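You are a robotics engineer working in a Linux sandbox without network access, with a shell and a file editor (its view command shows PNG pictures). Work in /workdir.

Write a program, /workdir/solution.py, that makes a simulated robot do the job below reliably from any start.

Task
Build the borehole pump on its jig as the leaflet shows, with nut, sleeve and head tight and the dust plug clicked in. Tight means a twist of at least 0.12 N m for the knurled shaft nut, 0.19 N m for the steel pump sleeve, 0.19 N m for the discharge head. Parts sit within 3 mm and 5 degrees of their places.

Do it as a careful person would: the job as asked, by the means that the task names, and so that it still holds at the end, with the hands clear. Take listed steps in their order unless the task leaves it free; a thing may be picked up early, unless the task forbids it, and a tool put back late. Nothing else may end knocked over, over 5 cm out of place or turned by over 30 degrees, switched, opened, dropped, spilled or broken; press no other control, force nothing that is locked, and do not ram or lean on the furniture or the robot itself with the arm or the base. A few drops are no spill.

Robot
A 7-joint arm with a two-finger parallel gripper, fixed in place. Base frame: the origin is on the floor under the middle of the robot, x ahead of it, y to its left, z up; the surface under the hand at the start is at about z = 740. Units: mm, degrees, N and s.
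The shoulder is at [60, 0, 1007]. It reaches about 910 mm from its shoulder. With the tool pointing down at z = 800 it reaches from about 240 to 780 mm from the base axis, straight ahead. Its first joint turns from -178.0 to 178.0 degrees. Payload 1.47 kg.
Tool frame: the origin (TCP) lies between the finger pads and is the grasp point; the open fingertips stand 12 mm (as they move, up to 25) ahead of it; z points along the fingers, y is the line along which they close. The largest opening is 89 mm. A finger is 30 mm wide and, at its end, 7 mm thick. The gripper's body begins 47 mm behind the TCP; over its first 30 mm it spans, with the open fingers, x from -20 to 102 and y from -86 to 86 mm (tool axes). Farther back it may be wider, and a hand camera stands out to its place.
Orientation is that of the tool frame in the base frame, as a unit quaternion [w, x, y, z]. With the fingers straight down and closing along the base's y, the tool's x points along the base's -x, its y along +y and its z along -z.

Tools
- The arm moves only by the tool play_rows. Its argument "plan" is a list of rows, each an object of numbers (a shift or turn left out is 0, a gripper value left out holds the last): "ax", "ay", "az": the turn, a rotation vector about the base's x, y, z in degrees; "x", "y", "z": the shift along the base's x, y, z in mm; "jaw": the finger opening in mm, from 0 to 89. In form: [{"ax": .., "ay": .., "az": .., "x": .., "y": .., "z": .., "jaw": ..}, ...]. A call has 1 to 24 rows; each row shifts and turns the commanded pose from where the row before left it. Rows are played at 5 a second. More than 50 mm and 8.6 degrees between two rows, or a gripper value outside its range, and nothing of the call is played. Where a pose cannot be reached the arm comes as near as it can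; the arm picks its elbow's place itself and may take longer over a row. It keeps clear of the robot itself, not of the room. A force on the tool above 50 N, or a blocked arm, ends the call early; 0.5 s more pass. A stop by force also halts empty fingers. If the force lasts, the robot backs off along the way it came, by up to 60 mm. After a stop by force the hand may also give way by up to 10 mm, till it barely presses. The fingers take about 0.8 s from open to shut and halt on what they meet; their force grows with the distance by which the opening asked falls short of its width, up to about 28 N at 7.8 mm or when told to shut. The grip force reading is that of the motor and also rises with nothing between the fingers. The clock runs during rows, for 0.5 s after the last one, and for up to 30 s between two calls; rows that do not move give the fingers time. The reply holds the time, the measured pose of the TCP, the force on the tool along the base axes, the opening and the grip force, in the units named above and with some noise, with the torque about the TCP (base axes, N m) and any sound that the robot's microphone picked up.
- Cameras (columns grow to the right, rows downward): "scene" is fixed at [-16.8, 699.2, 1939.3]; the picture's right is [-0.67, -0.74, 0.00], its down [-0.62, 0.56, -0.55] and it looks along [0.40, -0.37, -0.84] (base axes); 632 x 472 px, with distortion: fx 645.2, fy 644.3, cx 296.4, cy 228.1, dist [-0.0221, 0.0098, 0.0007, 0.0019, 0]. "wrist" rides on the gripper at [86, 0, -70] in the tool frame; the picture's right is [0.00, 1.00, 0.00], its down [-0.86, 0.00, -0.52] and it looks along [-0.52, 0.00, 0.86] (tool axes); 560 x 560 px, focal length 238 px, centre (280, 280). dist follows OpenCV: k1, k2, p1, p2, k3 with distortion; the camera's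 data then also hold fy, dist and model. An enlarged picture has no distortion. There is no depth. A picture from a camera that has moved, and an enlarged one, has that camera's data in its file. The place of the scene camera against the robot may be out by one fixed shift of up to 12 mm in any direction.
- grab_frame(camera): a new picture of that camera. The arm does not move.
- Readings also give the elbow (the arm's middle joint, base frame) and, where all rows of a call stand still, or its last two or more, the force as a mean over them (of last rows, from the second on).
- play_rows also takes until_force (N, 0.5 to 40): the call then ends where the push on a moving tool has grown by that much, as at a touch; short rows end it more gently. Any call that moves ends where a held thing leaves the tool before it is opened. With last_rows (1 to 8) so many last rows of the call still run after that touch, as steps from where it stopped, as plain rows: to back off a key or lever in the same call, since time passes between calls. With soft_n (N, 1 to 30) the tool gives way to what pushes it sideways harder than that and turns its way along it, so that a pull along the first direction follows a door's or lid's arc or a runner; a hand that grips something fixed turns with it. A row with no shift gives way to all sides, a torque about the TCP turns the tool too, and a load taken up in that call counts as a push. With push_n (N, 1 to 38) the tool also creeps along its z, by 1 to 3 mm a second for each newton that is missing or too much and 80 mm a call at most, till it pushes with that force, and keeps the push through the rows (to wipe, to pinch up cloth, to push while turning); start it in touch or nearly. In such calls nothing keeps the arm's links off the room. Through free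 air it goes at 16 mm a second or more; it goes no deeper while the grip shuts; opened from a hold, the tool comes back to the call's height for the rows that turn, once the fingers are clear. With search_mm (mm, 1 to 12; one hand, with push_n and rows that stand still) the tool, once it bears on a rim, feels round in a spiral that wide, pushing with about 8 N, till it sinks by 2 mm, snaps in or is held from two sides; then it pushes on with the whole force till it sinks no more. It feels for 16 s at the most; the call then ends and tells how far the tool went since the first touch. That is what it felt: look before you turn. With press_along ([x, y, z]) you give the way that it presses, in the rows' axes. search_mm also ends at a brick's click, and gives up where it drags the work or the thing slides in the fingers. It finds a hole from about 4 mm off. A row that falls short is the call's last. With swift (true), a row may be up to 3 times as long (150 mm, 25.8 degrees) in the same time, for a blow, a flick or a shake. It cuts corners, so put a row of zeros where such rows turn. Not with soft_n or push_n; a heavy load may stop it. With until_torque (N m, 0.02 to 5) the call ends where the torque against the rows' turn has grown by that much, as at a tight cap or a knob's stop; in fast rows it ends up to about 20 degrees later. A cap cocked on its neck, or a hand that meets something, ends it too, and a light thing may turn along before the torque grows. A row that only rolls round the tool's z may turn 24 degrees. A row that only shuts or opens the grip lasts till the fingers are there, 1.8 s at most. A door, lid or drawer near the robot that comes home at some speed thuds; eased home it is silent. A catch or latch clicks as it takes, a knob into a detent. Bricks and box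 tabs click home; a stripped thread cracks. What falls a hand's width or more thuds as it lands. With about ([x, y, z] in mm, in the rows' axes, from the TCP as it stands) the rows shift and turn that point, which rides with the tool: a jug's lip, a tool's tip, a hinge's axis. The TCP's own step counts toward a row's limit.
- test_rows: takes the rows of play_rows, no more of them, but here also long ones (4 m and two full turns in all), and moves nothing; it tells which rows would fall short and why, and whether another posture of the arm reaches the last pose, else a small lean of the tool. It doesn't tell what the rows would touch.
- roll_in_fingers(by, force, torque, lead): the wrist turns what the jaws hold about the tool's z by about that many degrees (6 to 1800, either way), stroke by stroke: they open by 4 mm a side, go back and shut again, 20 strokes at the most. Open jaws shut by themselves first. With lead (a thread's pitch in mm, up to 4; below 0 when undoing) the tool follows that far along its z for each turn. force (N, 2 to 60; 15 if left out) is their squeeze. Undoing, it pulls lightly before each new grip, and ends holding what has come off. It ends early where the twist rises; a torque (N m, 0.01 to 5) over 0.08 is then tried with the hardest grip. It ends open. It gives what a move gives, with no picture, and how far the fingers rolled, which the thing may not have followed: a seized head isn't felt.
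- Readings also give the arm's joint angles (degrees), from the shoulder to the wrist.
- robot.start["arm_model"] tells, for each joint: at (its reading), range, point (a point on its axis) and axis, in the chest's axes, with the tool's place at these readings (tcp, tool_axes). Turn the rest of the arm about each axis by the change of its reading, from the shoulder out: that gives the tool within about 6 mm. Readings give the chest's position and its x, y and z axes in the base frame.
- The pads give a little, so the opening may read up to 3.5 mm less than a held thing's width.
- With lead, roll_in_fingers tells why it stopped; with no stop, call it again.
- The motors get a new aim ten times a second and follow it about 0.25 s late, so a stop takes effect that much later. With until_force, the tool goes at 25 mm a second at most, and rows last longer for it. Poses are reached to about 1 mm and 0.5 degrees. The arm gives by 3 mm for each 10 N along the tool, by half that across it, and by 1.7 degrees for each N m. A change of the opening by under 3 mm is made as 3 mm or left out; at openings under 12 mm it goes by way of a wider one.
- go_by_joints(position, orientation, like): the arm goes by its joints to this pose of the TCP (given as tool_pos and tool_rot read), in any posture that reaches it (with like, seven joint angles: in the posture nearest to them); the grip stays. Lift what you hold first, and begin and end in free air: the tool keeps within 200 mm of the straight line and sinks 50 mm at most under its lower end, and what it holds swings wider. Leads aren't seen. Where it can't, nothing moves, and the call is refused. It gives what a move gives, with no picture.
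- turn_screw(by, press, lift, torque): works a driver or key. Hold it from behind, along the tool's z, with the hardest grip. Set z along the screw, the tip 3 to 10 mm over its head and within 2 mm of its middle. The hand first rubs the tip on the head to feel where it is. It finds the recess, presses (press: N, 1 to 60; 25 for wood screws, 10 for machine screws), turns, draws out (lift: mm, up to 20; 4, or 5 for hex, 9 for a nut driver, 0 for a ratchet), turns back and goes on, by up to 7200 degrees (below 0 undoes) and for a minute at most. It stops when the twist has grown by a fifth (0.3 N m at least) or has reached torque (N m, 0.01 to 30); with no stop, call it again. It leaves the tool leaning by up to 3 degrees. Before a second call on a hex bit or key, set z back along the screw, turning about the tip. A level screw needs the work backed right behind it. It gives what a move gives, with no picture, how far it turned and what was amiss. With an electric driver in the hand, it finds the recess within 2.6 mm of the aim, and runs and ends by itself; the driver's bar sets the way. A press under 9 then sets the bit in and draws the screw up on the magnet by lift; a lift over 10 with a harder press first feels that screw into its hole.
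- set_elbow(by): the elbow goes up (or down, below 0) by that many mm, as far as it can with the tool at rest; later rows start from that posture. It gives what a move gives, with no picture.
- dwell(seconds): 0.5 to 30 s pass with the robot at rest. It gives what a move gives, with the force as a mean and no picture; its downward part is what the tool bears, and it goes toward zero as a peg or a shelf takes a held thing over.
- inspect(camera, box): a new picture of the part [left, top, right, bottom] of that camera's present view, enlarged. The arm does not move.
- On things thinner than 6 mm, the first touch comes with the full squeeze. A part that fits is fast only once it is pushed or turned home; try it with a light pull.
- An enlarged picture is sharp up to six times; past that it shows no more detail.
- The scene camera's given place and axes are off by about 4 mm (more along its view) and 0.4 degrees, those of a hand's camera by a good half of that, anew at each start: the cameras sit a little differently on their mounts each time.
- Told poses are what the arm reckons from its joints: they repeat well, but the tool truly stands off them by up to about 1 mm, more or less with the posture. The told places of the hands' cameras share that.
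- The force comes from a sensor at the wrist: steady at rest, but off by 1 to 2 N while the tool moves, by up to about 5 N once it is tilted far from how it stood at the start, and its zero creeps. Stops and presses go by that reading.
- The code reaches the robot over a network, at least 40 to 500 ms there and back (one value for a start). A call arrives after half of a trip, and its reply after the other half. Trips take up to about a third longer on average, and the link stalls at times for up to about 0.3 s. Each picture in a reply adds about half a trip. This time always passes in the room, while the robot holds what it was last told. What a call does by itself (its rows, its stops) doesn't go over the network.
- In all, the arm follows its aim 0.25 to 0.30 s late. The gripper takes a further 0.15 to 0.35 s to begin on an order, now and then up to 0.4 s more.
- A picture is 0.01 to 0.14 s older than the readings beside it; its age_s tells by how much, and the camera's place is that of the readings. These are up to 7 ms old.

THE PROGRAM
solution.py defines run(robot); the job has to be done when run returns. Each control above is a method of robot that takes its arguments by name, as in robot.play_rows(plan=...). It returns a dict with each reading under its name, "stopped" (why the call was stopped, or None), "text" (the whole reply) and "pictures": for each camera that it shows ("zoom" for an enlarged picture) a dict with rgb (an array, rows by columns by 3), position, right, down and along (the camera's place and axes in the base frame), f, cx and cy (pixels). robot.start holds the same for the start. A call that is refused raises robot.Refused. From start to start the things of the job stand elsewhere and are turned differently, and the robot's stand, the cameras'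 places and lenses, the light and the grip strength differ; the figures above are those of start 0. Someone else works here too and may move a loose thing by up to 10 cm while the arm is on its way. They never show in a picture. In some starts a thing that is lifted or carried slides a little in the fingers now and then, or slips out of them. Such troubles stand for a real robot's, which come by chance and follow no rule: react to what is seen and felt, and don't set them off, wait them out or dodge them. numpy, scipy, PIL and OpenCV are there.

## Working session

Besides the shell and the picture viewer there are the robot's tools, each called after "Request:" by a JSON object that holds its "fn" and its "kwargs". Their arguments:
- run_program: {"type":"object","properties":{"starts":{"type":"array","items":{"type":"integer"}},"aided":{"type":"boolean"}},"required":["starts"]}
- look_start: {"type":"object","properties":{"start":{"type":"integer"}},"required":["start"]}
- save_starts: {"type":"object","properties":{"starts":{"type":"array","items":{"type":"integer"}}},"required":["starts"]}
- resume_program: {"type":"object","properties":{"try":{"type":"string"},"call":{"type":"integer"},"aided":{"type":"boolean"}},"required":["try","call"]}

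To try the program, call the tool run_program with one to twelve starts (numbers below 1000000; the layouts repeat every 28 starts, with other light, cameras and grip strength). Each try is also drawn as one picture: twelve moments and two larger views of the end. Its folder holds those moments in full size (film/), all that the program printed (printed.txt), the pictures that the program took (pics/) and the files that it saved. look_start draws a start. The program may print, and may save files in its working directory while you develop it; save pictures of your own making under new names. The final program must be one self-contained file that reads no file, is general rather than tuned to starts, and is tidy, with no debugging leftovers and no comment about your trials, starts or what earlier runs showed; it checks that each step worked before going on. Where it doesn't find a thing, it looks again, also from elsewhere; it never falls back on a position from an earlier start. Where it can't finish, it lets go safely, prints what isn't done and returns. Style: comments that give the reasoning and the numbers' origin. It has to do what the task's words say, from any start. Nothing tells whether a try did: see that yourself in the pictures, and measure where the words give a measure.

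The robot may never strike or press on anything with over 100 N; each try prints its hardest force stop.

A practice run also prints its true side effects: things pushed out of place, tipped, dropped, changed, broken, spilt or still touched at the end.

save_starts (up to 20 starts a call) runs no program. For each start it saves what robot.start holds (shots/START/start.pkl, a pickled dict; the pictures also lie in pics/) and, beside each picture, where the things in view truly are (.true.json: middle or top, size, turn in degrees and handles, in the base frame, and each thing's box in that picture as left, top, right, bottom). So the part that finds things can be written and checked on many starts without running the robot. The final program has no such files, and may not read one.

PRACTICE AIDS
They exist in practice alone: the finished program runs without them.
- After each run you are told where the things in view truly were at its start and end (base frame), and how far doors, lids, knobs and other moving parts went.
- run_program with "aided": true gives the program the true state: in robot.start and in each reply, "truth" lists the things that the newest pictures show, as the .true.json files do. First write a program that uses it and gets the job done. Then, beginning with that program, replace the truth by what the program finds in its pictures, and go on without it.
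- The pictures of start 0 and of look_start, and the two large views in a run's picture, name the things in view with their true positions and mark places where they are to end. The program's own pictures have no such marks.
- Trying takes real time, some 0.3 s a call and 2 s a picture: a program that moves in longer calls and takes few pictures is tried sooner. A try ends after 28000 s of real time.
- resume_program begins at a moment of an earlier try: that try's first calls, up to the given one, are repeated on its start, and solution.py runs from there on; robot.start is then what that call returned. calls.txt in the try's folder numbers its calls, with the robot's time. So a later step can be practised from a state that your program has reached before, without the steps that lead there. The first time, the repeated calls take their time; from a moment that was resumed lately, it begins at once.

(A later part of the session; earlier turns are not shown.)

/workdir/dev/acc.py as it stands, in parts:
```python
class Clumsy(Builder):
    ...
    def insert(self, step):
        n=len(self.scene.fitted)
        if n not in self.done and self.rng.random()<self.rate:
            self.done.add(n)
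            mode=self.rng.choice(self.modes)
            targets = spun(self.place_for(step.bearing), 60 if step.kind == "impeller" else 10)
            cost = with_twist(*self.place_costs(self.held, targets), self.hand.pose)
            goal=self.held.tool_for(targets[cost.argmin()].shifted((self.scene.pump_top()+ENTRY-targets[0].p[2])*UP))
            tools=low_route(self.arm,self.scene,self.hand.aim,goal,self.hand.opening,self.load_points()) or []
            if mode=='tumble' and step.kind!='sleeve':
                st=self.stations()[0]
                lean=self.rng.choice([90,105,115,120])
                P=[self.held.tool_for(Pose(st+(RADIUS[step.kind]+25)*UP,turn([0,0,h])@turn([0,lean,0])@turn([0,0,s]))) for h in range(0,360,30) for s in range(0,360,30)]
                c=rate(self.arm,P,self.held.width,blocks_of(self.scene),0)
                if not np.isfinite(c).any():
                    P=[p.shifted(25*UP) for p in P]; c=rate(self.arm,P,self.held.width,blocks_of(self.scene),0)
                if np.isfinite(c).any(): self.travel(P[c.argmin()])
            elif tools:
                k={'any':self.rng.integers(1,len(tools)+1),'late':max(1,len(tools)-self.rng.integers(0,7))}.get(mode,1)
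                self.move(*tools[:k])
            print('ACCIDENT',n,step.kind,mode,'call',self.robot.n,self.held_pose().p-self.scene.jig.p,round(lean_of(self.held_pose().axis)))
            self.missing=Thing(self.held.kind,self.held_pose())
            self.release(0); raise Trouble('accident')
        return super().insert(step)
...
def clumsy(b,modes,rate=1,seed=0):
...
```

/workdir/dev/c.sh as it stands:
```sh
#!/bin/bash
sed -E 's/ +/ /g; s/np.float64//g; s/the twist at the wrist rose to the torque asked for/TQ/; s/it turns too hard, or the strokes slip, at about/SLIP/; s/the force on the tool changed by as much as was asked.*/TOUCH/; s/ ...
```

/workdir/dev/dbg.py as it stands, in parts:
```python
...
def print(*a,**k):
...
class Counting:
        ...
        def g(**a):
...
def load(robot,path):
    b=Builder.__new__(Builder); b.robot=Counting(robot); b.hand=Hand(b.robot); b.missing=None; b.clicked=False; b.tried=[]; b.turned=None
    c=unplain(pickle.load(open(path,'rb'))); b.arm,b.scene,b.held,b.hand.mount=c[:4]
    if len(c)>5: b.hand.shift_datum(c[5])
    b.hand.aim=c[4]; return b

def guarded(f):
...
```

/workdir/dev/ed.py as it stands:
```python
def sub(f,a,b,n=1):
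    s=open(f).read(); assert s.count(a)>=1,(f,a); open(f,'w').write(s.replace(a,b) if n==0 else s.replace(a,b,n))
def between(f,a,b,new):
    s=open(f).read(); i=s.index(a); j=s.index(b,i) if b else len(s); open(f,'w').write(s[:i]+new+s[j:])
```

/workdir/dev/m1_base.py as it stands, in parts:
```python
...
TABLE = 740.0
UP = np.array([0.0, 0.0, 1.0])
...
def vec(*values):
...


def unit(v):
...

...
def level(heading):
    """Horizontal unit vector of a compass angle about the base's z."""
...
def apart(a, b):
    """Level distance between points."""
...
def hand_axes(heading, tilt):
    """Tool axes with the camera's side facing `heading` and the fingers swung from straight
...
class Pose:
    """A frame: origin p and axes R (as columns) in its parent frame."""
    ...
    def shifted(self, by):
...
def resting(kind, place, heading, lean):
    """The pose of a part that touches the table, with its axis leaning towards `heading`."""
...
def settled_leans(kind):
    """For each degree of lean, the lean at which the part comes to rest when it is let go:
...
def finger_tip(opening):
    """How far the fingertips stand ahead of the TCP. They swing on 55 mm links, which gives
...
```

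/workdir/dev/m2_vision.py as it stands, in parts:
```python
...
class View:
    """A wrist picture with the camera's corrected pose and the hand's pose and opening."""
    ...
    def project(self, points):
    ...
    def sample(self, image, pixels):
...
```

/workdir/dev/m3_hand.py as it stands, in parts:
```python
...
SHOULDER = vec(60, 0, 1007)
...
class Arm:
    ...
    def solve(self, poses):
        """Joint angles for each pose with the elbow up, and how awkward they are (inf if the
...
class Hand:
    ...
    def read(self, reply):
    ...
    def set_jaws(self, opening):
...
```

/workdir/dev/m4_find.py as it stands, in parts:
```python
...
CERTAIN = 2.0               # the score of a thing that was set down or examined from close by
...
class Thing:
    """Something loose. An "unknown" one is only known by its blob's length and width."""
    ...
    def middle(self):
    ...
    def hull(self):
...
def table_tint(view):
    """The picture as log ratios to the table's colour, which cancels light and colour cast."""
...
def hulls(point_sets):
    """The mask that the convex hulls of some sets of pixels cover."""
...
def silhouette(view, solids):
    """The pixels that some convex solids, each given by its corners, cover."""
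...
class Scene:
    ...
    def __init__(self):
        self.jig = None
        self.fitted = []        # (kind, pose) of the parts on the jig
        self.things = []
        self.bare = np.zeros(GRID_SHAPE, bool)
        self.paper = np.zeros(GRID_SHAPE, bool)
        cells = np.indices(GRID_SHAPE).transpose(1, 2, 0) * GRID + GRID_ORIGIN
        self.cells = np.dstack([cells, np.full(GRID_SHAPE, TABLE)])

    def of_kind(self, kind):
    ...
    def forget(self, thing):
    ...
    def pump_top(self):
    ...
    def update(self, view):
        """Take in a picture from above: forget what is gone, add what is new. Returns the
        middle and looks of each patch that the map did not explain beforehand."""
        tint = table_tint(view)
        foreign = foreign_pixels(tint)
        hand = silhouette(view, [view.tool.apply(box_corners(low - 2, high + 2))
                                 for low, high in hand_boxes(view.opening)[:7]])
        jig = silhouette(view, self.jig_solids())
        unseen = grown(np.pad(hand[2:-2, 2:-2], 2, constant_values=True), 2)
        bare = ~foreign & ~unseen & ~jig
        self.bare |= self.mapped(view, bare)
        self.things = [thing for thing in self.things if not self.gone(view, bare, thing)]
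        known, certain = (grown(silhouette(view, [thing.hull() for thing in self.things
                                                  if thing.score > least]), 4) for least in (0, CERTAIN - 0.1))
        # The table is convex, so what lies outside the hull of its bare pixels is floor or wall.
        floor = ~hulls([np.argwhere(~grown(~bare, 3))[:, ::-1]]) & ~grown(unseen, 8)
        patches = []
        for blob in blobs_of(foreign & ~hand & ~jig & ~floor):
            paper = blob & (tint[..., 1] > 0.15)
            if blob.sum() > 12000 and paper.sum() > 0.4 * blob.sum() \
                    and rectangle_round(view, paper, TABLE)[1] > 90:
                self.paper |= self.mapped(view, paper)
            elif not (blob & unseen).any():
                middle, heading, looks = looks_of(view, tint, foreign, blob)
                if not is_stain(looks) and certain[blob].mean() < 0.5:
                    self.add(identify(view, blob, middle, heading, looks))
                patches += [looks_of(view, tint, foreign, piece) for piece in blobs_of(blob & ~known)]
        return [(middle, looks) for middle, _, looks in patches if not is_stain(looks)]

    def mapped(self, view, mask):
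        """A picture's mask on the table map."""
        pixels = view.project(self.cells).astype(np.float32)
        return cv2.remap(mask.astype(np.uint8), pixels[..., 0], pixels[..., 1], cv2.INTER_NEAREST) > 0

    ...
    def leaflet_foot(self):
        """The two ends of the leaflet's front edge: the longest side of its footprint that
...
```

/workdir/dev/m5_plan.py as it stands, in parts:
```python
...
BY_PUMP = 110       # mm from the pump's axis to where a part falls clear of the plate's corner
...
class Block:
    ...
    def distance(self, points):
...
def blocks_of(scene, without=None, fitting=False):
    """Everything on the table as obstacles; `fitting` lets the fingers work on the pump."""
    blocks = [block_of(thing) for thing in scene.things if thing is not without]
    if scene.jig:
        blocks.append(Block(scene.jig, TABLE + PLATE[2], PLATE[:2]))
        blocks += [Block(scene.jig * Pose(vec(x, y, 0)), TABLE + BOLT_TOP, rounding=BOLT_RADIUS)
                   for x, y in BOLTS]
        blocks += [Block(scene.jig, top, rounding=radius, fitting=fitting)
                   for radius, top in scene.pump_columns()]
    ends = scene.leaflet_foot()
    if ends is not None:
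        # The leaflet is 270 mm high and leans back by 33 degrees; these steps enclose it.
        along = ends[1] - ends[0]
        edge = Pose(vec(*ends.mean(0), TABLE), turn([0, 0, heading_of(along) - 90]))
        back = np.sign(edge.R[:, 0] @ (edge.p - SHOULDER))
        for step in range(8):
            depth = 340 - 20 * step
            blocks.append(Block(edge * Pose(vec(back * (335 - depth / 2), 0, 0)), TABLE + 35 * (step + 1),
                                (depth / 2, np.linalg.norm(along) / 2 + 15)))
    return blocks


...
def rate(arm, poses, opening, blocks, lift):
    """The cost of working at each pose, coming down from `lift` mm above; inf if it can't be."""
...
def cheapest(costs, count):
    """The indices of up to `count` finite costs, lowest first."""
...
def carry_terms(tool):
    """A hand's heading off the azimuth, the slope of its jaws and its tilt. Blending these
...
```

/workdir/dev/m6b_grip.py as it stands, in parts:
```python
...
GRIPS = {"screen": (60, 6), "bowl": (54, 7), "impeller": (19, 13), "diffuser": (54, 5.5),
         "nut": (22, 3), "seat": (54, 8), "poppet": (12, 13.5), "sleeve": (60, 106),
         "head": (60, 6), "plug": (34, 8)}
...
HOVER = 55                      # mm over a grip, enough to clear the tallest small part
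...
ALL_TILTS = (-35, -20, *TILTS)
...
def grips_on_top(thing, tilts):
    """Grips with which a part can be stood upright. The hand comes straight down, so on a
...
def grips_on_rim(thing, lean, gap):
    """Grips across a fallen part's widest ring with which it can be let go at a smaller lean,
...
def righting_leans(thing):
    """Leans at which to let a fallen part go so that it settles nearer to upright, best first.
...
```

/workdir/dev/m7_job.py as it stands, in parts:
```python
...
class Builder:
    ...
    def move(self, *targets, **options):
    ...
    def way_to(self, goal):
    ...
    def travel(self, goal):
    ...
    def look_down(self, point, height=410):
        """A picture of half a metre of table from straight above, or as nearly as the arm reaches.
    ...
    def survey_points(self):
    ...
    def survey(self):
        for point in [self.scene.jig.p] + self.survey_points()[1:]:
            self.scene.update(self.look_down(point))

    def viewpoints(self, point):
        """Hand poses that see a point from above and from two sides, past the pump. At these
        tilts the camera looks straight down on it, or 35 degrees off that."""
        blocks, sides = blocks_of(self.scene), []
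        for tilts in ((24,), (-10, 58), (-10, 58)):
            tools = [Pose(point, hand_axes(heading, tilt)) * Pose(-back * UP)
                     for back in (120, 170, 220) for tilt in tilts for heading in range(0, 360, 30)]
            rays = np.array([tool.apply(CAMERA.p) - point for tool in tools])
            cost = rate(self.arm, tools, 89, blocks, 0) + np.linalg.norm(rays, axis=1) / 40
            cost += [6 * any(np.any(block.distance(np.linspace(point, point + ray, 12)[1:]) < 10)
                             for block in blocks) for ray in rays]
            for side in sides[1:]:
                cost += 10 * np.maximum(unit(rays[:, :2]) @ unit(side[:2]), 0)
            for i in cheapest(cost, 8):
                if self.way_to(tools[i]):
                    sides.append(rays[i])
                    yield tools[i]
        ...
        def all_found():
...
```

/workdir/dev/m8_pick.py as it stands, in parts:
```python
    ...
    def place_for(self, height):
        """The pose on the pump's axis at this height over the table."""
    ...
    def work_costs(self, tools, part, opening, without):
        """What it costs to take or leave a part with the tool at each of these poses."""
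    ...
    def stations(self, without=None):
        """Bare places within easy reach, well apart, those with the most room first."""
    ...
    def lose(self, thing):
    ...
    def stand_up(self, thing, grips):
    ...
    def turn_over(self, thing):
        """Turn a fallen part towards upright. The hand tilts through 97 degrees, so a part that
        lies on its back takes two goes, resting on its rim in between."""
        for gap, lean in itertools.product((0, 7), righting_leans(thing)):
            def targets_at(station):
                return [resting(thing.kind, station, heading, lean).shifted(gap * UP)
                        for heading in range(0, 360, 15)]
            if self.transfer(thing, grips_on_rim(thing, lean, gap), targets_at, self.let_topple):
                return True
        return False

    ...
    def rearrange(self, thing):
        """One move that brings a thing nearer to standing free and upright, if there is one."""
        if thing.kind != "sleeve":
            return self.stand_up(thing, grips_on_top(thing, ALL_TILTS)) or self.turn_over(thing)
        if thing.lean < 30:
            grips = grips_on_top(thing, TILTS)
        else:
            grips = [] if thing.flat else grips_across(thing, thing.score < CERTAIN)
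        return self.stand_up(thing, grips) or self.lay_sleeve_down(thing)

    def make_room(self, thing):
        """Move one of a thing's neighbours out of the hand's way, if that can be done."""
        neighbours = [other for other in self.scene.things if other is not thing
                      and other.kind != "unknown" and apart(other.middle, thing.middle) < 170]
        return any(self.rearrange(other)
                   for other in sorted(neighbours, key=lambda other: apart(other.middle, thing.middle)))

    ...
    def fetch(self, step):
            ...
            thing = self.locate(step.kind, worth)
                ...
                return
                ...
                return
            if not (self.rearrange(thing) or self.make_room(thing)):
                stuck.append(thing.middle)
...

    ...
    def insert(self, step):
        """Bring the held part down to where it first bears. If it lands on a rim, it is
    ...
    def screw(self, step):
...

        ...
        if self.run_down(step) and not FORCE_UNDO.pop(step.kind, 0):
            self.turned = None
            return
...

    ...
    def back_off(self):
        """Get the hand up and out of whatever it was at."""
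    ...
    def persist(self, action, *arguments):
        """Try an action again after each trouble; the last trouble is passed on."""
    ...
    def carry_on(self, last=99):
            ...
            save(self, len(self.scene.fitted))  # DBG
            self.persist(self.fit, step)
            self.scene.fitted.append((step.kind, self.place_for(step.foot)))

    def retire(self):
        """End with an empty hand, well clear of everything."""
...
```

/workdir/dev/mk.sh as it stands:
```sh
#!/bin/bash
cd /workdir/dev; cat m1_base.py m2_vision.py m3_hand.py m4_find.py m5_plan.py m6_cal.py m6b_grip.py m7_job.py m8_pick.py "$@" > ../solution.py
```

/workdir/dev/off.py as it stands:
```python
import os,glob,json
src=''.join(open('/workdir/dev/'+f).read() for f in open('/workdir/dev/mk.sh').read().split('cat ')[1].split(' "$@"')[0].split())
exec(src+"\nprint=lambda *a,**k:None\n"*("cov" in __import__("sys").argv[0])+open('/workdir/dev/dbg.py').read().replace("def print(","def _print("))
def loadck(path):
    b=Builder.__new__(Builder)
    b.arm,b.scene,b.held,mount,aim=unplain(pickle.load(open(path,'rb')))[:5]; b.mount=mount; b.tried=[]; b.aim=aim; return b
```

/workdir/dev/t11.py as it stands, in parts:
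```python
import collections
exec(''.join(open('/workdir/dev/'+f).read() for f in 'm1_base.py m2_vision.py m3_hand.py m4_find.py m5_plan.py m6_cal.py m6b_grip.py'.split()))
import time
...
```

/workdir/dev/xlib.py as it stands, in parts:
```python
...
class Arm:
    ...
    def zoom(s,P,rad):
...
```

```bash
cd /workdir/dev; cat > /tmp/e.py <<'E'
import sys; sys.path.insert(0,'/workdir/dev')
from ed import *
sub('m4_find.py','''        self.things = []
        self.bare''','''        self.things = []
        self.leaflet = None     # the ends of its front edge, once the survey is through
        self.bare''')
sub('m4_find.py','''foreign & ~hand & ~jig & ~floor):''','''foreign & ~hand & ~jig & ~floor & ~self.leaflet_seam(view)):''')
sub('m4_find.py','''    def mapped(self, view, mask):''','''    def leaflet_seam(self, view):
        """A strip along the leaflet's foot, which parts it from things that lie against it."""
        if self.leaflet is None:
            return hulls([])
        a, b = np.c_[self.leaflet, [TABLE] * 2]
        along = unit(b - a)
        front = np.cross(UP, along) * np.sign(np.cross(UP, along) @ (SHOULDER - a))
        return silhouette(view, [[end + depth * front for end in (a - 20 * along, b + 20 * along)
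                                  for depth in (-8, 5)]])

    def mapped(self, view, mask):''')
sub('m7_job.py','''            self.scene.update(self.look_down(point))

''','''            self.scene.update(self.look_down(point))
        self.scene.leaflet = self.scene.leaflet_foot()

    def pump_from_above(self):
        """The pump's top as a small picture, a pixel to the millimetre."""
        view = self.look_down(self.scene.jig.p)
        square = np.dstack([*np.mgrid[-32:33, -32:33], np.zeros((65, 65))])
        return view.sample(table_tint(view), view.project(square + self.place_for(self.scene.pump_top() - TABLE).p))

    def pump_has_changed(self):
        """Whether something has come onto the pump during this step. Its many rings would fit
        almost any part, so that has to be known before one is looked for there."""
        now, near = self.pump_from_above(), np.ones((3, 3))
        beyond = np.maximum(now - cv2.dilate(self.before, near), cv2.erode(self.before, near) - now)
        print('  change', [(beyond.max(2) > t).sum() for t in (0.15, 0.25, 0.4)])  # DBG
        return np.sum(beyond.max(2) > 0.25) > 60

''')
sub('m7_job.py','''            if point is near and not all_found() and kind == steps[0].kind \\
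                    and apart(near, self.scene.jig.p) < BY_PUMP:''','''            if point is near and not all_found() and kind == steps[0].kind and self.pump_has_changed():''')
sub('m7_job.py','''        self.turned = None  ''','''        self.before = None      # the pump's looks when this step began
        self.turned = None  ''')
sub('m8_pick.py','''            self.persist(self.fit, step)
''','''            if self.before is not None: self.pump_has_changed()  # DBG
            self.before = self.persist(self.pump_from_above)
            self.pump_has_changed() if len(self.scene.fitted) % 3 == 0 and self.look_down(self.survey_points()[2]) else 0  # DBG
            self.persist(self.fit, step)
''')
sub('dbg.py','b.turned=None','b.turned=None; b.before=None')
sub('m8_pick.py','''        neighbours = [other for other in self.scene.things if other is not thing
                      and other.kind != "unknown" and apart(other.middle, thing.middle) < 170]''','''        neighbours = [other for other in self.scene.things if other is not thing
                      and 0 < other.score < CERTAIN and apart(other.middle, thing.middle) < 170]''')
sub('m8_pick.py','''"""Move one of a thing's neighbours out of the hand's way, if that can be done."""''','''"""Move a neighbour that still stands where it was out of the hand's way, if that can be."""''')
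sub('m8_pick.py','''    def make_room(self, thing):''','''    def nudge(self, thing):
        """Push a hemmed-in thing 45 mm towards the open with the closed fingertips, if that can
        be done. They pass just over the table, or just over the jig's plate and its bolts."""
        others, place = blocks_of(self.scene, thing), vec(*thing.middle[:2], TABLE)

        def room_at(points):
            return np.minimum(np.min([block.distance(points) for block in others], axis=0), 100)

        starts, ways = [], []
        for heading, side, tilt, low in itertools.product(range(0, 360, 20), (-90, 90), (0, 20, 40), (4, 12.5)):
            way, axes = level(heading), hand_axes(heading + side, tilt)
            behind = np.min((thing.hull() - place) @ way) - 20
            corner = axes @ vec(-15 * np.sign(tilt), 0, finger_tip(0))
            if room_at(place[None] + 45 * way) > room_at(place[None]) + 20:
                starts.append(Pose(place + behind * way + low * UP - corner, axes))
                ways.append(way)
        if not starts:
            return False
        cost = rate(self.arm, starts, 0, blocks_of(self.scene), HOVER) - room_at(place + 45 * np.array(ways)) / 5
        for length in (30, 58):
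            cost += rate(self.arm, [start.shifted(length * way) for start, way in zip(starts, ways)], 0, others, HOVER)
        for i in cheapest(cost, 8):
            if self.way_to(starts[i].shifted(HOVER * UP)):
                print('  nudge', thing.kind, thing.middle, starts[i].p, ways[i], carry_terms(starts[i]).round())  # DBG
                self.travel(starts[i].shifted(HOVER * UP))
                self.hand.set_jaws(0)
                self.move(starts[i], stride=5, until_force=5)
                self.lose(thing)
                self.hand.move(starts[i].shifted(58 * ways[i]), stride=5, until_force=8)
                self.move(self.hand.aim.shifted(-5 * ways[i]), self.hand.aim.shifted(HOVER * UP - 5 * ways[i]))
                self.hand.set_jaws(60)
                return True
        return False

    def make_room(self, thing):''')
sub('m8_pick.py','self.rearrange(thing) or self.make_room(thing)','self.rearrange(thing) or self.nudge(thing) or self.make_room(thing)')
E
python3 /tmp/e.py; cat > /tmp/p.py <<'E'
exec(open('/workdir/dev/off.py').read())
def pic(f,mount):
    j=json.load(open(f+'.json')); j['rgb']=cv2.imread(f+'.png')[:,:,::-1].copy(); return View(j,np.zeros(3),mount,89)
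R='/workdir/runs/055_start90/'
b=loadck(R+'ck_1.pkl'); s=b.scene; s.leaflet=s.leaflet_foot(); out=[]
for n in ('072','253','459'):
    v=pic(R+'pics/%s_zoom'%n,b.mount); P=s.update(v)
    builtins.print([(p[:2].round(),l.round(1)) for p,l in P],[(t.kind,t.middle.round()) for t in s.things if apart(t.middle,vec(802,42,0))<60])
    im=v.rgb[:,:,::-1].copy(); m=s.leaflet_seam(v); im[m]=im[m]//2+np.array([120,0,120],np.uint8); out.append(im[200:420])
for r in ('055_start88','055_start89','055_start91','051_start85','051_start87','051_start93'):
    b=loadck('/workdir/runs/%s/ck_1.pkl'%r); s=b.scene; s.leaflet=s.leaflet_foot(); mid=s.leaflet.mean(0)
    J=[(np.hypot(*(np.array(json.load(open(f)).get('position',[0,0,0]))[:2]-mid)),f) for f in sorted(glob.glob('/workdir/runs/%s/pics/*zoom.json'%r))[:40]]
    v=pic(min(J)[1][:-5],b.mount); im=v.rgb[:,:,::-1].copy(); m=s.leaflet_seam(v); im[m]=im[m]//2+np.array([120,0,120],np.uint8); y=int(np.clip(np.argwhere(m)[:,0].mean(),110,450)); out.append(im[y-110:y+110])
cv2.imwrite('/tmp/m.png',cv2.resize(np.vstack([np.hstack(out[i:i+3]) for i in (0,3,6)]),None,fx=.75,fy=.75,interpolation=cv2.INTER_AREA))
E
python3 /tmp/p.py | ./c.sh 300
```

```text
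[] []
[(array([797., 12.]), array([ 55.7, 268.7, 0.3, 0.1, 0.3, 0.1]))] [('unknown', array([797., 12., 740.]))]
[(array([806., 73.]), array([ 57.6, 395.1, 0.3, 0.1, 0.3, 0.1]))] [('unknown', array([806., 73., 740.]))]
```

View /tmp/m.png

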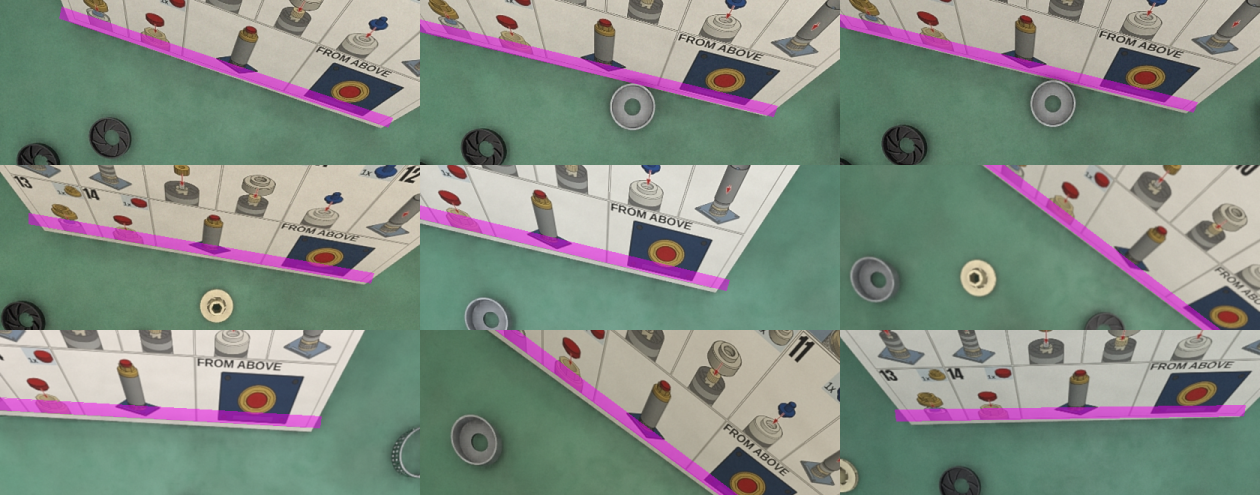

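```bash
cd /workdir/dev; python3 - <<'E'
from ed import *
sub('m4_find.py','for depth in (-8, 5)]])','for depth in (0, 15)]])')
sub('m4_find.py','''which parts it from things that lie against it."""''','''which parts it from things that lie against it.
        The map's coarse cells put that foot up to 12 mm too far back."""''')
sub('m5_plan.py','''back * (335 - depth / 2)''','''back * (330 - depth / 2)''')
E
python3 /tmp/p.py | ./c.sh 300; grep -n "^CK 5" ../runs/055_start88/log.txt; grep -n "^CK 1 " ../runs/055_start90/log.txt;  cat > pr.py <<'E'
def run(robot):
    b=load(robot,'/workdir/runs/055_start88/ck_5.pkl'); b.hand.aim=b.hand.pose; b.scene.leaflet=b.scene.leaflet_foot()
    def go():
        b.back_off(); b.before=b.pump_from_above()
        b.scene.forget(min(b.scene.of_kind('impeller'),key=lambda t:apart(t.middle,vec(741,87,0))))
        b.missing=Thing('impeller',Pose(vec(618,24,900)))
        b.carry_on(8)
    guarded(go)
E
./mk.sh dbg.py pr.py
```

```text
[] []
[(array([797., 43.]), array([46.2, 58. , 0.9, 0.1, 0.3, 0.1]))] [('bowl', array([802., 42., 750.]))]
[] [('bowl', array([801., 42., 750.]))]
85:CK 5 call 303 t 477.9
11:CK 1 call 88 t 127.1
```

Request:
{"fn": "resume_program", "kwargs": {"try": "055_start88", "call": 317}}

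```text
start 88: the program ran to its end; ended at 672 s after 116 calls; force stops 0; side effects: none; picture: runs/056_start88/film.png
truly, at the start (base frame, mm): suction screen middle [479.0, -10.0, 749.0], turned 125.0 degrees; stage bowl middle [597.0, 370.0, 749.0], turned 0.0 degrees; stage impeller middle [544.0, -153.0, 752.0], turned 56.0 degrees; stage diffuser middle [687.0, -31.0, 747.0], turned -144.0 degrees; stage bowl middle [464.0, 161.0, 749.0], turned 152.0 degrees; stage impeller middle [493.0, 408.0, 752.0], turned -101.0 degrees; stage diffuser middle [610.0, 70.0, 747.0], turned -5.0 degrees; stage bowl middle [319.0, 225.0, 749.0], turned -76.0 degrees; stage impeller middle [741.0, 87.0, 752.0], turned 16.0 degrees; stage diffuser middle [604.0, 257.0, 747.0], turned 0.0 degrees; stage bowl middle [419.0, 292.0, 749.0], turned 6.0 degrees; stage impeller middle [668.0, 181.0, 752.0], turned -118.0 degrees; stage diffuser middle [684.0, 344.0, 747.0], turned 51.0 degrees; valve seat middle [778.0, -247.0, 755.0], turned 79.0 degrees; valve poppet middle [689.0, -172.0, 752.0], turned -144.0 degrees; knurled shaft nut middle [666.0, -464.0, 746.0], turned 129.0 degrees
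truly, at the end (base frame, mm): suction screen middle [594.0, -51.0, 763.0], turned 126.0 degrees; stage bowl middle [597.0, 370.0, 749.0], turned 0.0 degrees; stage impeller middle [595.0, -50.0, 798.0], turned 92.0 degrees; stage diffuser middle [595.0, -50.0, 824.0], turned -141.0 degrees; stage bowl middle [595.0, -50.0, 789.0], turned 150.0 degrees; stage impeller middle [493.0, 408.0, 752.0], turned -101.0 degrees; stage diffuser middle [480.0, -64.0, 747.0], turned 135.0 degrees; stage bowl middle [595.0, -50.0, 837.0], turned -137.0 degrees; stage impeller middle [589.0, 51.0, 754.0], turned -19.0 degrees; stage diffuser middle [601.0, 277.0, 747.0], turned -5.0 degrees; stage bowl middle [491.0, 36.0, 749.0], turned 28.0 degrees; stage impeller middle [595.0, -50.0, 822.0], turned -149.0 degrees; stage diffuser middle [684.0, 344.0, 747.0], turned 51.0 degrees; valve seat middle [778.0, -247.0, 755.0], turned 79.0 degrees; valve poppet middle [689.0, -172.0, 752.0], turned -144.0 degrees; steel pump sleeve middle [522.0, -337.0, 770.0], turned -97.0 degrees
DONE
```

```bash
cd /workdir/dev; grep -E "change|nudge|pick|TROUBLE|examine|^CK|FAIL|DONE" ../runs/056_start88/log.txt | ./c.sh 130 | awk '/examine/{k=$0; sub(/^ *#[0-9]+/,"",k); if(k==l) next; l=k} {print}' | sed 's/np.int64//g' | head -40
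```

```text
CK 5 call 3 t 496.4
 change [(0), (0), (0)]
 #1 impeller examine [585.15 51.38 755. ] [(0.62, 127), (0.62, 127), (0.27, 150), (0.26, 150), (0.23, 104), (0.23, 174)] [578.36 5
 #4 impeller examine [489.54 36.15 755. ] [(0.35, 160), (0.35, 160), (0.32, 154), (0.31, 150), (0.29, 167), (0.27, 159)] [486.95 3
 pick impeller [668.24 181.4 740. ] 0 (58,) [-78. 0. -58.]
CK 6 call 59 t 582.1
 change [(182), (18), (5)]
 change [(9), (1), (0)]
 pick diffuser [687.35 -30.31 740. ] 0 (47,) [-108. -0. -47.]
CK 7 call 88 t 626.2
 change [(1186), (1079), (842)]
 pick bowl [319.2 225.6 740. ] 0 (47,) [120. 0. -47.]
DONE
```

```bash
cd /workdir/dev; python3 - <<'E'
from ed import *
sub('acc.py',"if mode=='tumble' and step.kind!='sleeve':\n                st=self.stations()[0]","if mode in ('tumble','plate') and step.kind!='sleeve':\n                st=self.stations()[0] if mode=='tumble' else self.scene.jig.p+self.rng.uniform(62,85)*level(self.rng.uniform(90,270))")
E
cat > pr.py <<'E'
def run(robot):
    b=clumsy(Builder(Counting(robot)),['plate'],0.4)
    guarded(b.build); b.retire()
E
./mk.sh dbg.py acc.py pr.py; cat > as.sh <<'E'
#!/bin/bash
for d in /workdir/runs/$(printf %03d $1)_*; do echo "== $(basename $d)"; grep -E "ACCID|TROUBLE|FAILED|DONE|nudge|pick" $d/log.txt | grep -v "accident$" | grep -vE "pick.* 0 \(" | /workdir/dev/c.sh 80 | sed -E 's/(\.[0-9])[0-9]//g; s/ACCIDENT/\nA/; s/TROUBLE/T/; s/call //; s/pick [a-z]+ \[[^]]*\] ([0-9]+).*/p\1/; s/nudge.*/NUDGE/; s/ \[[^]]*\]//' | tr '\n' ';' | sed 's/;A/\nA/g; s/;;*/;/g' | cut -c1-${2:-240}; echo; done
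E
chmod +x as.sh
```

```text
(no output)
```

Request:
{"fn": "run_program", "kwargs": {"starts": [92,94,95]}}

```text
start 92: the program ran to its end; ended at 2114 s after 1097 calls; force stops 0; side effects: none; picture: runs/057_start92/film.png
truly, at the start (base frame, mm): suction screen middle [559.0, -54.0, 749.0], turned -73.0 degrees; stage bowl middle [327.0, 48.0, 749.0], turned -29.0 degrees; stage impeller middle [491.0, 454.0, 752.0], turned -105.0 degrees; stage diffuser middle [660.0, -82.0, 747.0], turned -114.0 degrees; stage bowl middle [665.0, 149.0, 749.0], turned 27.0 degrees; stage impeller middle [669.0, 2.0, 752.0], turned -28.0 degrees; stage diffuser middle [440.0, 272.0, 747.0], turned 175.0 degrees; stage bowl middle [635.0, 330.0, 749.0], turned -156.0 degrees; stage impeller middle [520.0, 72.0, 752.0], turned -20.0 degrees; stage diffuser middle [567.0, 490.0, 747.0], turned -10.0 degrees; stage bowl middle [361.0, 180.0, 749.0], turned -165.0 degrees; stage impeller middle [643.0, 250.0, 752.0], turned 13.0 degrees; stage diffuser middle [677.0, 430.0, 747.0], turned 40.0 degrees; valve seat middle [711.0, -294.0, 755.0], turned 16.0 degrees; valve poppet middle [383.0, -263.0, 752.0], turned 160.0 degrees; knurled shaft nut middle [507.0, 182.0, 746.0], turned -78.0 degrees
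truly, at the end (base frame, mm): suction screen middle [595.0, 49.0, 763.0], turned -66.0 degrees; steel pump sleeve middle [595.0, 50.0, 839.0], turned -96.0 degrees; discharge head middle [595.0, 50.0, 922.0], turned -107.0 degrees; red dust plug middle [595.0, 50.0, 943.0], turned 50.0 degrees
DONE

start 94: the program ran to its end; ended at 2087 s after 1066 calls; force stops 0; side effects: none; picture: runs/057_start94/film.png
truly, at the start (base frame, mm): suction screen middle [654.0, -239.0, 749.0], turned -66.0 degrees; stage bowl middle [348.0, 112.0, 749.0], turned -23.0 degrees; stage impeller middle [585.0, -60.0, 752.0], turned 52.0 degrees; stage diffuser middle [850.0, -283.0, 747.0], turned 63.0 degrees; stage bowl middle [536.0, 71.0, 749.0], turned -71.0 degrees; stage impeller middle [661.0, 354.0, 752.0], turned 110.0 degrees; stage diffuser middle [700.0, 94.0, 747.0], turned 176.0 degrees; stage bowl middle [444.0, 185.0, 749.0], turned -2.0 degrees; stage impeller middle [644.0, 192.0, 752.0], turned -64.0 degrees; stage diffuser middle [369.0, 274.0, 747.0], turned -83.0 degrees; stage bowl middle [515.0, 273.0, 749.0], turned 27.0 degrees; stage impeller middle [748.0, 187.0, 752.0], turned -170.0 degrees; stage diffuser middle [776.0, 283.0, 747.0], turned -89.0 degrees; valve seat middle [583.0, -589.0, 755.0], turned -81.0 degrees; valve poppet middle [467.0, -181.0, 752.0], turned 79.0 degrees; knurled shaft nut middle [439.0, -350.0, 746.0], turned -8.0 degrees
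truly, at the end (base frame, mm): suction screen middle [595.0, -149.0, 763.0], turned -97.0 degrees; steel pump sleeve middle [595.0, -150.0, 839.0], turned -82.0 degrees; discharge head middle [595.0, -150.0, 922.0], turned 104.0 degrees; red dust plug middle [595.0, -150.0, 943.0], turned 18.0 degrees; leaflet middle [932.0, 68.0, 873.0], turned -89.0 degrees
DONE

start 95: the program ran to its end; ended at 1147 s after 704 calls; force stops 0; side effects: none; picture: runs/057_start95/film.png
truly, at the start (base frame, mm): suction screen middle [515.0, -125.0, 749.0], turned 79.0 degrees; stage bowl middle [587.0, 387.0, 749.0], turned 21.0 degrees; stage impeller middle [425.0, -17.0, 752.0], turned -14.0 degrees; stage diffuser middle [477.0, 120.0, 747.0], turned -77.0 degrees; stage bowl middle [364.0, 386.0, 749.0], turned -7.0 degrees; stage impeller middle [595.0, 224.0, 752.0], turned 12.0 degrees; stage diffuser middle [748.0, -6.0, 747.0], turned 34.0 degrees; stage bowl middle [729.0, 207.0, 749.0], turned -132.0 degrees; stage impeller middle [525.0, 561.0, 752.0], turned -15.0 degrees; stage diffuser middle [715.0, 289.0, 747.0], turned -88.0 degrees; stage bowl middle [638.0, 503.0, 749.0], turned -139.0 degrees; stage impeller middle [523.0, 232.0, 752.0], turned -1.0 degrees; stage diffuser middle [610.0, 138.0, 747.0], turned 117.0 degrees; valve seat middle [637.0, -385.0, 755.0], turned -179.0 degrees; valve poppet middle [730.0, 106.0, 752.0], turned 90.0 degrees; knurled shaft nut middle [559.0, -392.0, 746.0], turned 157.0 degrees
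truly, at the end (base frame, mm): suction screen middle [596.0, 50.0, 763.0], turned 94.0 degrees; stage bowl middle [596.0, 51.0, 814.0], turned -4.0 degrees; stage diffuser middle [595.0, 51.0, 827.0], turned -83.0 degrees; stage bowl middle [595.0, 50.0, 839.0], turned 119.0 degrees; stage impeller middle [595.0, 50.0, 847.0], turned -30.0 degrees; stage diffuser middle [594.0, 50.0, 852.0], turned 44.0 degrees; stage bowl middle [595.0, 50.0, 789.0], turned 174.0 degrees; stage impeller middle [529.0, 303.0, 752.0], turned -30.0 degrees; stage diffuser middle [715.0, 289.0, 747.0], turned -88.0 degrees; stage bowl middle [661.0, 485.0, 767.0], turned -127.0 degrees; stage diffuser middle [595.0, 50.0, 802.0], turned 107.0 degrees; valve seat middle [637.0, -385.0, 755.0], turned -179.0 degrees; valve poppet middle [730.0, 106.0, 752.0], turned 90.0 degrees; knurled shaft nut middle [559.0, -392.0, 746.0], turned 157.0 degrees; steel pump sleeve middle [725.0, -170.0, 770.0], turned -151.0 degrees; discharge head middle [359.0, -286.0, 759.0], turned -18.0 degrees
FAILED Trouble('the bowl is out of reach')
```

```bash
cd /workdir/dev; ./as.sh 57; grep -hE "change|^CK" ../runs/057_start94/log.txt | sed -E 's/np.int64//g; s/call.*//; s/[][(),]//g; s/ +change//' | tr '\n' ';' | cut -c1-1200
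```

```text
== 057_start92

A 0 screen plate 87 90; NUDGE; p173; p90;
A 4 bowl plate 303 90; p4;
A 5 impeller plate 362 120; p18;T 383 the impeller is not where it was;
A 6 diffuser plate 441 0;
A 8 impeller plate 523 0;
A 9 diffuser plate 578 0; p180;T 607 the diffuser is not where it was;
A 11 impeller plate 693 0;
A 15 poppet plate 838 90; p124; p49; p90;T 959 the sleeve was upside down; p180; p90;DONE;

== 057_start94

A 0 screen plate 106 120; p180; p90;
A 1 bowl plate 202 90; p47;
A 2 impeller plate 259 105; p10;
A 8 impeller plate 466 105; p16;
A 11 impeller plate 588 90; p127;
A 12 diffuser plate 677 90;
A 13 nut plate 734 0;
A 14 seat plate 793 0;
A 15 poppet plate 853 90; p49; p90;
A 17 head plate 973 0;DONE;

== 057_start95

A 1 bowl plate 110 0;
A 7 bowl plate 322 90; p13;
A 10 bowl plate 433 0;T 489 the bowl is out of reach;T 510 the bowl is out of reach;T 531 the bowl is out of reach;T 552 the bowl is out of reach;T 573 the bowl is out of reach;T 594 the bowl is out of reach;T 615 the bowl is out of reach;T

CK 0 ; 0 0 0;CK 1 ; 227 158 58;CK 2 ; 892 865 829;CK 3 ; 627 532 331; 3 0 0;CK 4 ; 895 769 575;CK 5 ; 919 841 624;CK 6 ; 703 595 420; 0 0 0;CK 7 ; 1039 871 687;CK 8 ; 1263 1141 811;CK 9 ; 806 701 427; 4 2 2;CK 10 ; 1198 1012 810;CK 11 ; 1448 1327 1018;CK 12 ; 1046 877 522; 1 0 0;CK 13 ; 1593 1356 1040;CK 14 ; 290 120 71;CK 15 ; 1991 1833 1720; 0 0 0;CK 16 ; 1069 717 534;CK 17 ; 670 527 374;CK 18 ; 1558 1134 783; 2 0 0;
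```

```bash
cd /workdir/dev; sed -n '/ACCIDENT 10/,/out of reach/p' ../runs/057_start95/log.txt | ./c.sh 190 | cut -c1-190 | head -8; sed -n '/^def righting_leans/,$p' m6b_grip.py >/dev/null; cat > /tmp/p.py <<'E'
exec(open('/workdir/dev/off.py').read())
import types
b=loadck('/workdir/runs/057_start95/ck_10.pkl')
P=Pose(vec(560,0,1150),hand_axes(0,15))
b.hand=types.SimpleNamespace(aim=P,pose=P,joints=b.arm.solve([P])[0][0],opening=89); b.held=None
b.scene.things=[t for t in b.scene.things if t.kind!='bowl']
builtins.print({k:sorted(set(settled_leans(k))) for k in GRIPS})
for hd in range(0,360,30):
    th=Thing('bowl',resting('bowl',vec(661,485,0),hd,90),2.0); b.scene.things.append(th)
    G=grips_on_top(th,ALL_TILTS); r=[int(np.isfinite(b.work_costs([g.tool for g in G],th.pose,64,th)).sum()) if G else -1]
    for lean in righting_leans(th)[:5]:
        G=grips_on_rim(th,lean,0); r.append((lean,int(np.isfinite(b.work_costs([g.tool for g in G],th.pose,64,th)).sum()) if G else -1))
    builtins.print(hd,r); b.scene.forget(th)
E
python3 /tmp/p.py
```

```text
ACCIDENT 10 bowl plate call 433 [ 43.17 452.45 46.1 ] 0
TROUBLE 434 accident
 patches [(array([663.66, 484.64]), array([25.34, 55.24, 1. , 0.13, 0.24, 0.15]))]
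 #55 bowl examine [663.66 484.64 755. ] [(0.48, 90), (0.23, 87), (0.17, 140), (0.14, 140), (0.13, 26), (0.13, 140)] [653.75 491.45 767.09]
 #56 bowl examine [663.66 484.64 755. ] [(0.48, 90), (0.23, 87), (0.17, 140), (0.14, 140), (0.13, 26), (0.13, 140)] [653.75 491.45 767.09]
 #57 bowl examine [663.66 484.64 755. ] [(0.48, 90), (0.23, 87), (0.17, 140), (0.14, 140), (0.13, 26), (0.13, 140)] [653.75 491.45 767.09]
 pick impeller [526.37 561.92 740. ] 0 (20,) [ -0. 0. -20.]
 #58 impeller sight 0.65 [-0.39 0.1 0. ]
{'screen': [0, 90, 180], 'bowl': [0, 90, 180], 'impeller': [0, 127, 180], 'diffuser': [0, 90, 180], 'nut': [0, 90, 180], 'seat': [0, 90, 180], 'poppet': [0, 49, 90, 124, 180], 'sleeve': [0, 90, 180], 'head': [0, 90, 113, 180], 'plug': [0, 90, 180]}
0 [0, (0, 0), (10, 0), (20, 0), (30, 0), (40, 0)]
30 [0, (0, 0), (10, 0), (20, 0), (30, 0), (40, 0)]
60 [0, (0, 0), (10, 0), (20, 0), (30, 0), (40, 0)]
90 [0, (0, 0), (10, 0), (20, 0), (30, 0), (40, 0)]
120 [0, (0, 0), (10, 0), (20, 0), (30, 0), (40, 0)]
150 [0, (0, 0), (10, 0), (20, 0), (30, 0), (40, 0)]
180 [5, (0, 8), (10, 8), (20, 8), (30, 8), (40, 7)]
210 [5, (0, 8), (10, 7), (20, 7), (30, 6), (40, 5)]
240 [5, (0, 8), (10, 8), (20, 8), (30, 8), (40, 7)]
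270 [5, (0, 8), (10, 7), (20, 7), (30, 7), (40, 5)]
300 [0, (0, 0), (10, 0), (20, 0), (30, 0), (40, 0)]
330 [0, (0, 0), (10, 0), (20, 0), (30, 0), (40, 0)]
```

```bash
cd /workdir/dev; python3 - <<'E'
from ed import *
sub('m8_pick.py','''        lies on its back takes two goes, resting on its rim in between."""
        for gap, lean in itertools.product((0, 7), righting_leans(thing)):
''','''        lies on its back takes two goes, resting on its rim in between. Failing that, the part
        is moved as it lies, to where the hand has more ways to come at it."""
        for gap, lean in [*itertools.product((0, 7), righting_leans(thing)), (3, thing.lean)]:
''')
sub('m8_pick.py','''            return self.stand_up(thing, grips_on_top(thing, ALL_TILTS)) or self.turn_over(thing)''','''            return self.stand_up(thing, grips_on_top(thing, ALL_TILTS)) or (thing.lean > 6 and self.turn_over(thing))''')
sub('m8_pick.py','''room_at(place[None] + 45 * way) > room_at(place[None]) + 20:''','''room_at(place[None] + 45 * way) > min(room_at(place[None]) + 20, 60):''')
sub('m8_pick.py','''"""Push a hemmed-in thing 45 mm towards the open with the closed fingertips, if that can
        be done.''','''"""Push a thing that no grip reaches 45 mm towards the open with the closed fingertips, if
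        that can be done.''')
sub('m7_job.py','''        print('  change', [(beyond.max(2) > t).sum() for t in (0.15, 0.25, 0.4)])  # DBG
        return np.sum(beyond.max(2) > 0.25) > 60
''','''        print('  change', (beyond.max(2) > 0.2).sum())  # DBG
        # The slightest parts, nut and screen, change some 150 pixels; noise changes under 5.
        return np.sum(beyond.max(2) > 0.2) > 30
''')
s=open('m8_pick.py').read()
s='\n'.join(l for l in s.split('\n') if not ('pump_has_changed' in l and 'DBG' in l)); open('m8_pick.py','w').write(s)
E
cat > pr.py <<'E'
def run(robot):
    b=clumsy(Builder(Counting(robot)),['plate','tumble','any'],0.5,seed=1)
    guarded(b.build); b.retire()
E
./mk.sh dbg.py acc.py pr.py
```

```text
(no output)
```

Request:
{"fn": "run_program", "kwargs": {"starts": [95,96,97,112]}}

```text
start 95: the program ran to its end; ended at 2245 s after 1037 calls; force stops 0; side effects: none; picture: runs/058_start95/film.png
truly, at the start (base frame, mm): suction screen middle [515.0, -125.0, 749.0], turned 79.0 degrees; stage bowl middle [587.0, 387.0, 749.0], turned 21.0 degrees; stage impeller middle [425.0, -17.0, 752.0], turned -14.0 degrees; stage diffuser middle [477.0, 120.0, 747.0], turned -77.0 degrees; stage bowl middle [364.0, 386.0, 749.0], turned -7.0 degrees; stage impeller middle [595.0, 224.0, 752.0], turned 12.0 degrees; stage diffuser middle [748.0, -6.0, 747.0], turned 34.0 degrees; stage bowl middle [729.0, 207.0, 749.0], turned -132.0 degrees; stage impeller middle [525.0, 561.0, 752.0], turned -15.0 degrees; stage diffuser middle [715.0, 289.0, 747.0], turned -88.0 degrees; stage bowl middle [638.0, 503.0, 749.0], turned -139.0 degrees; stage impeller middle [523.0, 232.0, 752.0], turned -1.0 degrees; stage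 diffuser middle [610.0, 138.0, 747.0], turned 117.0 degrees; valve seat middle [637.0, -385.0, 755.0], turned -179.0 degrees; valve poppet middle [730.0, 106.0, 752.0], turned 90.0 degrees; knurled shaft nut middle [559.0, -392.0, 746.0], turned 157.0 degrees
truly, at the end (base frame, mm): suction screen middle [595.0, 51.0, 763.0], turned 167.0 degrees; steel pump sleeve middle [595.0, 50.0, 839.0], turned -81.0 degrees; discharge head middle [595.0, 50.0, 922.0], turned 28.0 degrees; red dust plug middle [595.0, 50.0, 943.0], turned -138.0 degrees
DONE

start 96: the program ran to its end; ended at 2904 s after 1834 calls; force stops 0; side effects: bh plug on the floor; picture: runs/058_start96/film.png
truly, at the start (base frame, mm): suction screen middle [615.0, -461.0, 749.0], turned -47.0 degrees; stage bowl middle [556.0, 73.0, 749.0], turned 93.0 degrees; stage impeller middle [758.0, -102.0, 752.0], turned -152.0 degrees; stage diffuser middle [515.0, -55.0, 747.0], turned -67.0 degrees; stage bowl middle [595.0, 213.0, 749.0], turned -149.0 degrees; stage impeller middle [711.0, 93.0, 752.0], turned 49.0 degrees; stage diffuser middle [299.0, 117.0, 747.0], turned 66.0 degrees; stage bowl middle [560.0, 302.0, 749.0], turned -180.0 degrees; stage impeller middle [632.0, 122.0, 752.0], turned -136.0 degrees; stage diffuser middle [686.0, 301.0, 747.0], turned -161.0 degrees; stage bowl middle [382.0, 4.0, 749.0], turned 83.0 degrees; stage impeller middle [539.0, 425.0, 752.0], turned 121.0 degrees; stage diffuser middle [724.0, 402.0, 747.0], turned 52.0 degrees; valve seat middle [526.0, -319.0, 755.0], turned 159.0 degrees; valve poppet middle [349.0, -160.0, 752.0], turned -108.0 degrees; knurled shaft nut middle [387.0, -363.0, 746.0], turned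 -4.0 degrees
truly, at the end (base frame, mm): suction screen middle [595.0, -50.0, 763.0], turned -39.0 degrees; valve seat middle [595.0, -50.0, 894.0], turned -175.0 degrees; valve poppet middle [594.0, -50.0, 913.0], turned -90.0 degrees; steel pump sleeve middle [595.0, -50.0, 839.0], turned 104.0 degrees; discharge head middle [595.0, -50.0, 922.0], turned 151.0 degrees; leaflet middle [908.0, 122.0, 873.0], turned -90.0 degrees
FAILED Trouble('a plug is not to be found')

start 97: the program ran to its end; ended at 1530 s after 713 calls; force stops 0; side effects: none; picture: runs/058_start97/film.png
truly, at the start (base frame, mm): suction screen middle [602.0, -259.0, 749.0], turned 24.0 degrees; stage bowl middle [437.0, 29.0, 749.0], turned 50.0 degrees; stage impeller middle [441.0, 122.0, 752.0], turned 84.0 degrees; stage diffuser middle [571.0, 296.0, 747.0], turned -109.0 degrees; stage bowl middle [262.0, 186.0, 749.0], turned -141.0 degrees; stage impeller middle [527.0, -171.0, 752.0], turned -150.0 degrees; stage diffuser middle [705.0, -80.0, 747.0], turned 165.0 degrees; stage bowl middle [464.0, 361.0, 749.0], turned -47.0 degrees; stage impeller middle [552.0, 39.0, 752.0], turned -27.0 degrees; stage diffuser middle [685.0, 293.0, 747.0], turned 60.0 degrees; stage bowl middle [649.0, 129.0, 749.0], turned -125.0 degrees; stage impeller middle [501.0, 461.0, 752.0], turned -165.0 degrees; stage diffuser middle [736.0, 385.0, 747.0], turned 26.0 degrees; valve seat middle [351.0, -372.0, 755.0], turned -66.0 degrees; valve poppet middle [737.0, -173.0, 752.0], turned 51.0 degrees; knurled shaft nut middle [682.0, -176.0, 746.0], turned 100.0 degrees
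truly, at the end (base frame, mm): suction screen middle [595.0, -49.0, 763.0], turned 50.0 degrees; steel pump sleeve middle [595.0, -50.0, 839.0], turned 70.0 degrees; discharge head middle [595.0, -50.0, 922.0], turned 64.0 degrees; red dust plug middle [595.0, -50.0, 943.0], turned 92.0 degrees
DONE

start 112: the program ran to its end; ended at 1966 s after 1018 calls; force stops 0; side effects: none; picture: runs/058_start112/film.png
truly, at the start (base frame, mm): suction screen middle [641.0, -86.0, 749.0], turned 12.0 degrees; stage bowl middle [539.0, 143.0, 749.0], turned 110.0 degrees; stage impeller middle [651.0, 136.0, 752.0], turned 145.0 degrees; stage diffuser middle [536.0, 293.0, 747.0], turned -172.0 degrees; stage bowl middle [679.0, 2.0, 749.0], turned 63.0 degrees; stage impeller middle [397.0, 104.0, 752.0], turned 120.0 degrees; stage diffuser middle [508.0, -16.0, 747.0], turned 105.0 degrees; stage bowl middle [741.0, 195.0, 749.0], turned 15.0 degrees; stage impeller middle [615.0, 410.0, 752.0], turned 96.0 degrees; stage diffuser middle [628.0, 321.0, 747.0], turned -120.0 degrees; stage bowl middle [338.0, 415.0, 749.0], turned -48.0 degrees; stage impeller middle [473.0, 456.0, 752.0], turned 129.0 degrees; stage diffuser middle [724.0, 461.0, 747.0], turned 170.0 degrees; valve seat middle [456.0, -270.0, 755.0], turned -155.0 degrees; valve poppet middle [751.0, 51.0, 752.0], turned 150.0 degrees; knurled shaft nut middle [674.0, -247.0, 746.0], turned -115.0 degrees
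truly, at the end (base frame, mm): suction screen middle [595.0, 51.0, 763.0], turned 30.0 degrees; steel pump sleeve middle [595.0, 50.0, 839.0], turned -57.0 degrees; discharge head middle [595.0, 50.0, 922.0], turned -14.0 degrees; red dust plug middle [595.0, 50.0, 943.0], turned 170.0 degrees
DONE
```

```bash
cd /workdir/dev; ./as.sh 58 200
```

```text
== 058_start112

A 1 bowl plate 107 105; p17;
A 3 diffuser plate 187 0;
A 4 bowl plate 240 0;
A 5 impeller tumble 300 105;
A 6 diffuser any 350 0;
A 8 impeller any 428 0;
A 9 diffuser tumble 475 0;
A 11 impeller plate 555 0;
A 12 diffuser plate 604 0;
A 14 seat tumble 686 0; p90;T 792 the sleeve was upside down; p180; p90;
A 16 sleeve any 846 0;
A 18 plug tumble 930 90; p90;DONE;

== 058_start95

A 1 bowl plate 104 0;T 213 the bowl slipped out of the fingers;
A 5 impeller tumble 268 105;
A 6 diffuser plate 318 0;
A 8 impeller tumble 402 105;
A 9 diffuser any 450 0;
A 10 bowl any 478 0;
A 11 impeller any 535 0;
A 12 diffuser plate 565 90; p90;
A 16 sleeve plate 717 0;T 761 the sleeve is stuck on the pump;T 771 the sleeve did not run down its thread;T 795 the sleeve slipped out of the fingers;T 840 the sleeve was upside down; p180; p90;
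A 17 head any 922 0;
A 18 plug any 981 0;DONE;

== 058_start96

A 1 bowl plate 109 115;
A 2 impeller tumble 167 90;
A 3 diffuser any 217 0;
A 5 impeller tumble 300 115; p127;
A 6 diffuser tumble 384 0;
A 7 bowl tumble 440 0;
A 8 impeller plate 496 115; p12;T 595 the impeller slipped out of the fingers;
A 11 impeller plate 619 0;
A 14 seat any 723 0; p90;T 837 the sleeve was upside down; p180; p90;
A 16 sleeve plate 892 0;
A 17 head plate 982 0;
A 18 plug tumble 1043 90;T 1116 a plug is not to be found;T 1186 a plug is not to be found;T 1256 a plug is not to be found;T 1326 a plug is not to be found;T 1396 a plug is not to be found;T 1466 a p

== 058_start97

A 1 bowl tumble 104 0;
A 5 impeller any 232 0;
A 8 impeller plate 333 115;
A 10 bowl plate 406 0; p90;
A 16 sleeve tumble 608 0;DONE;
```

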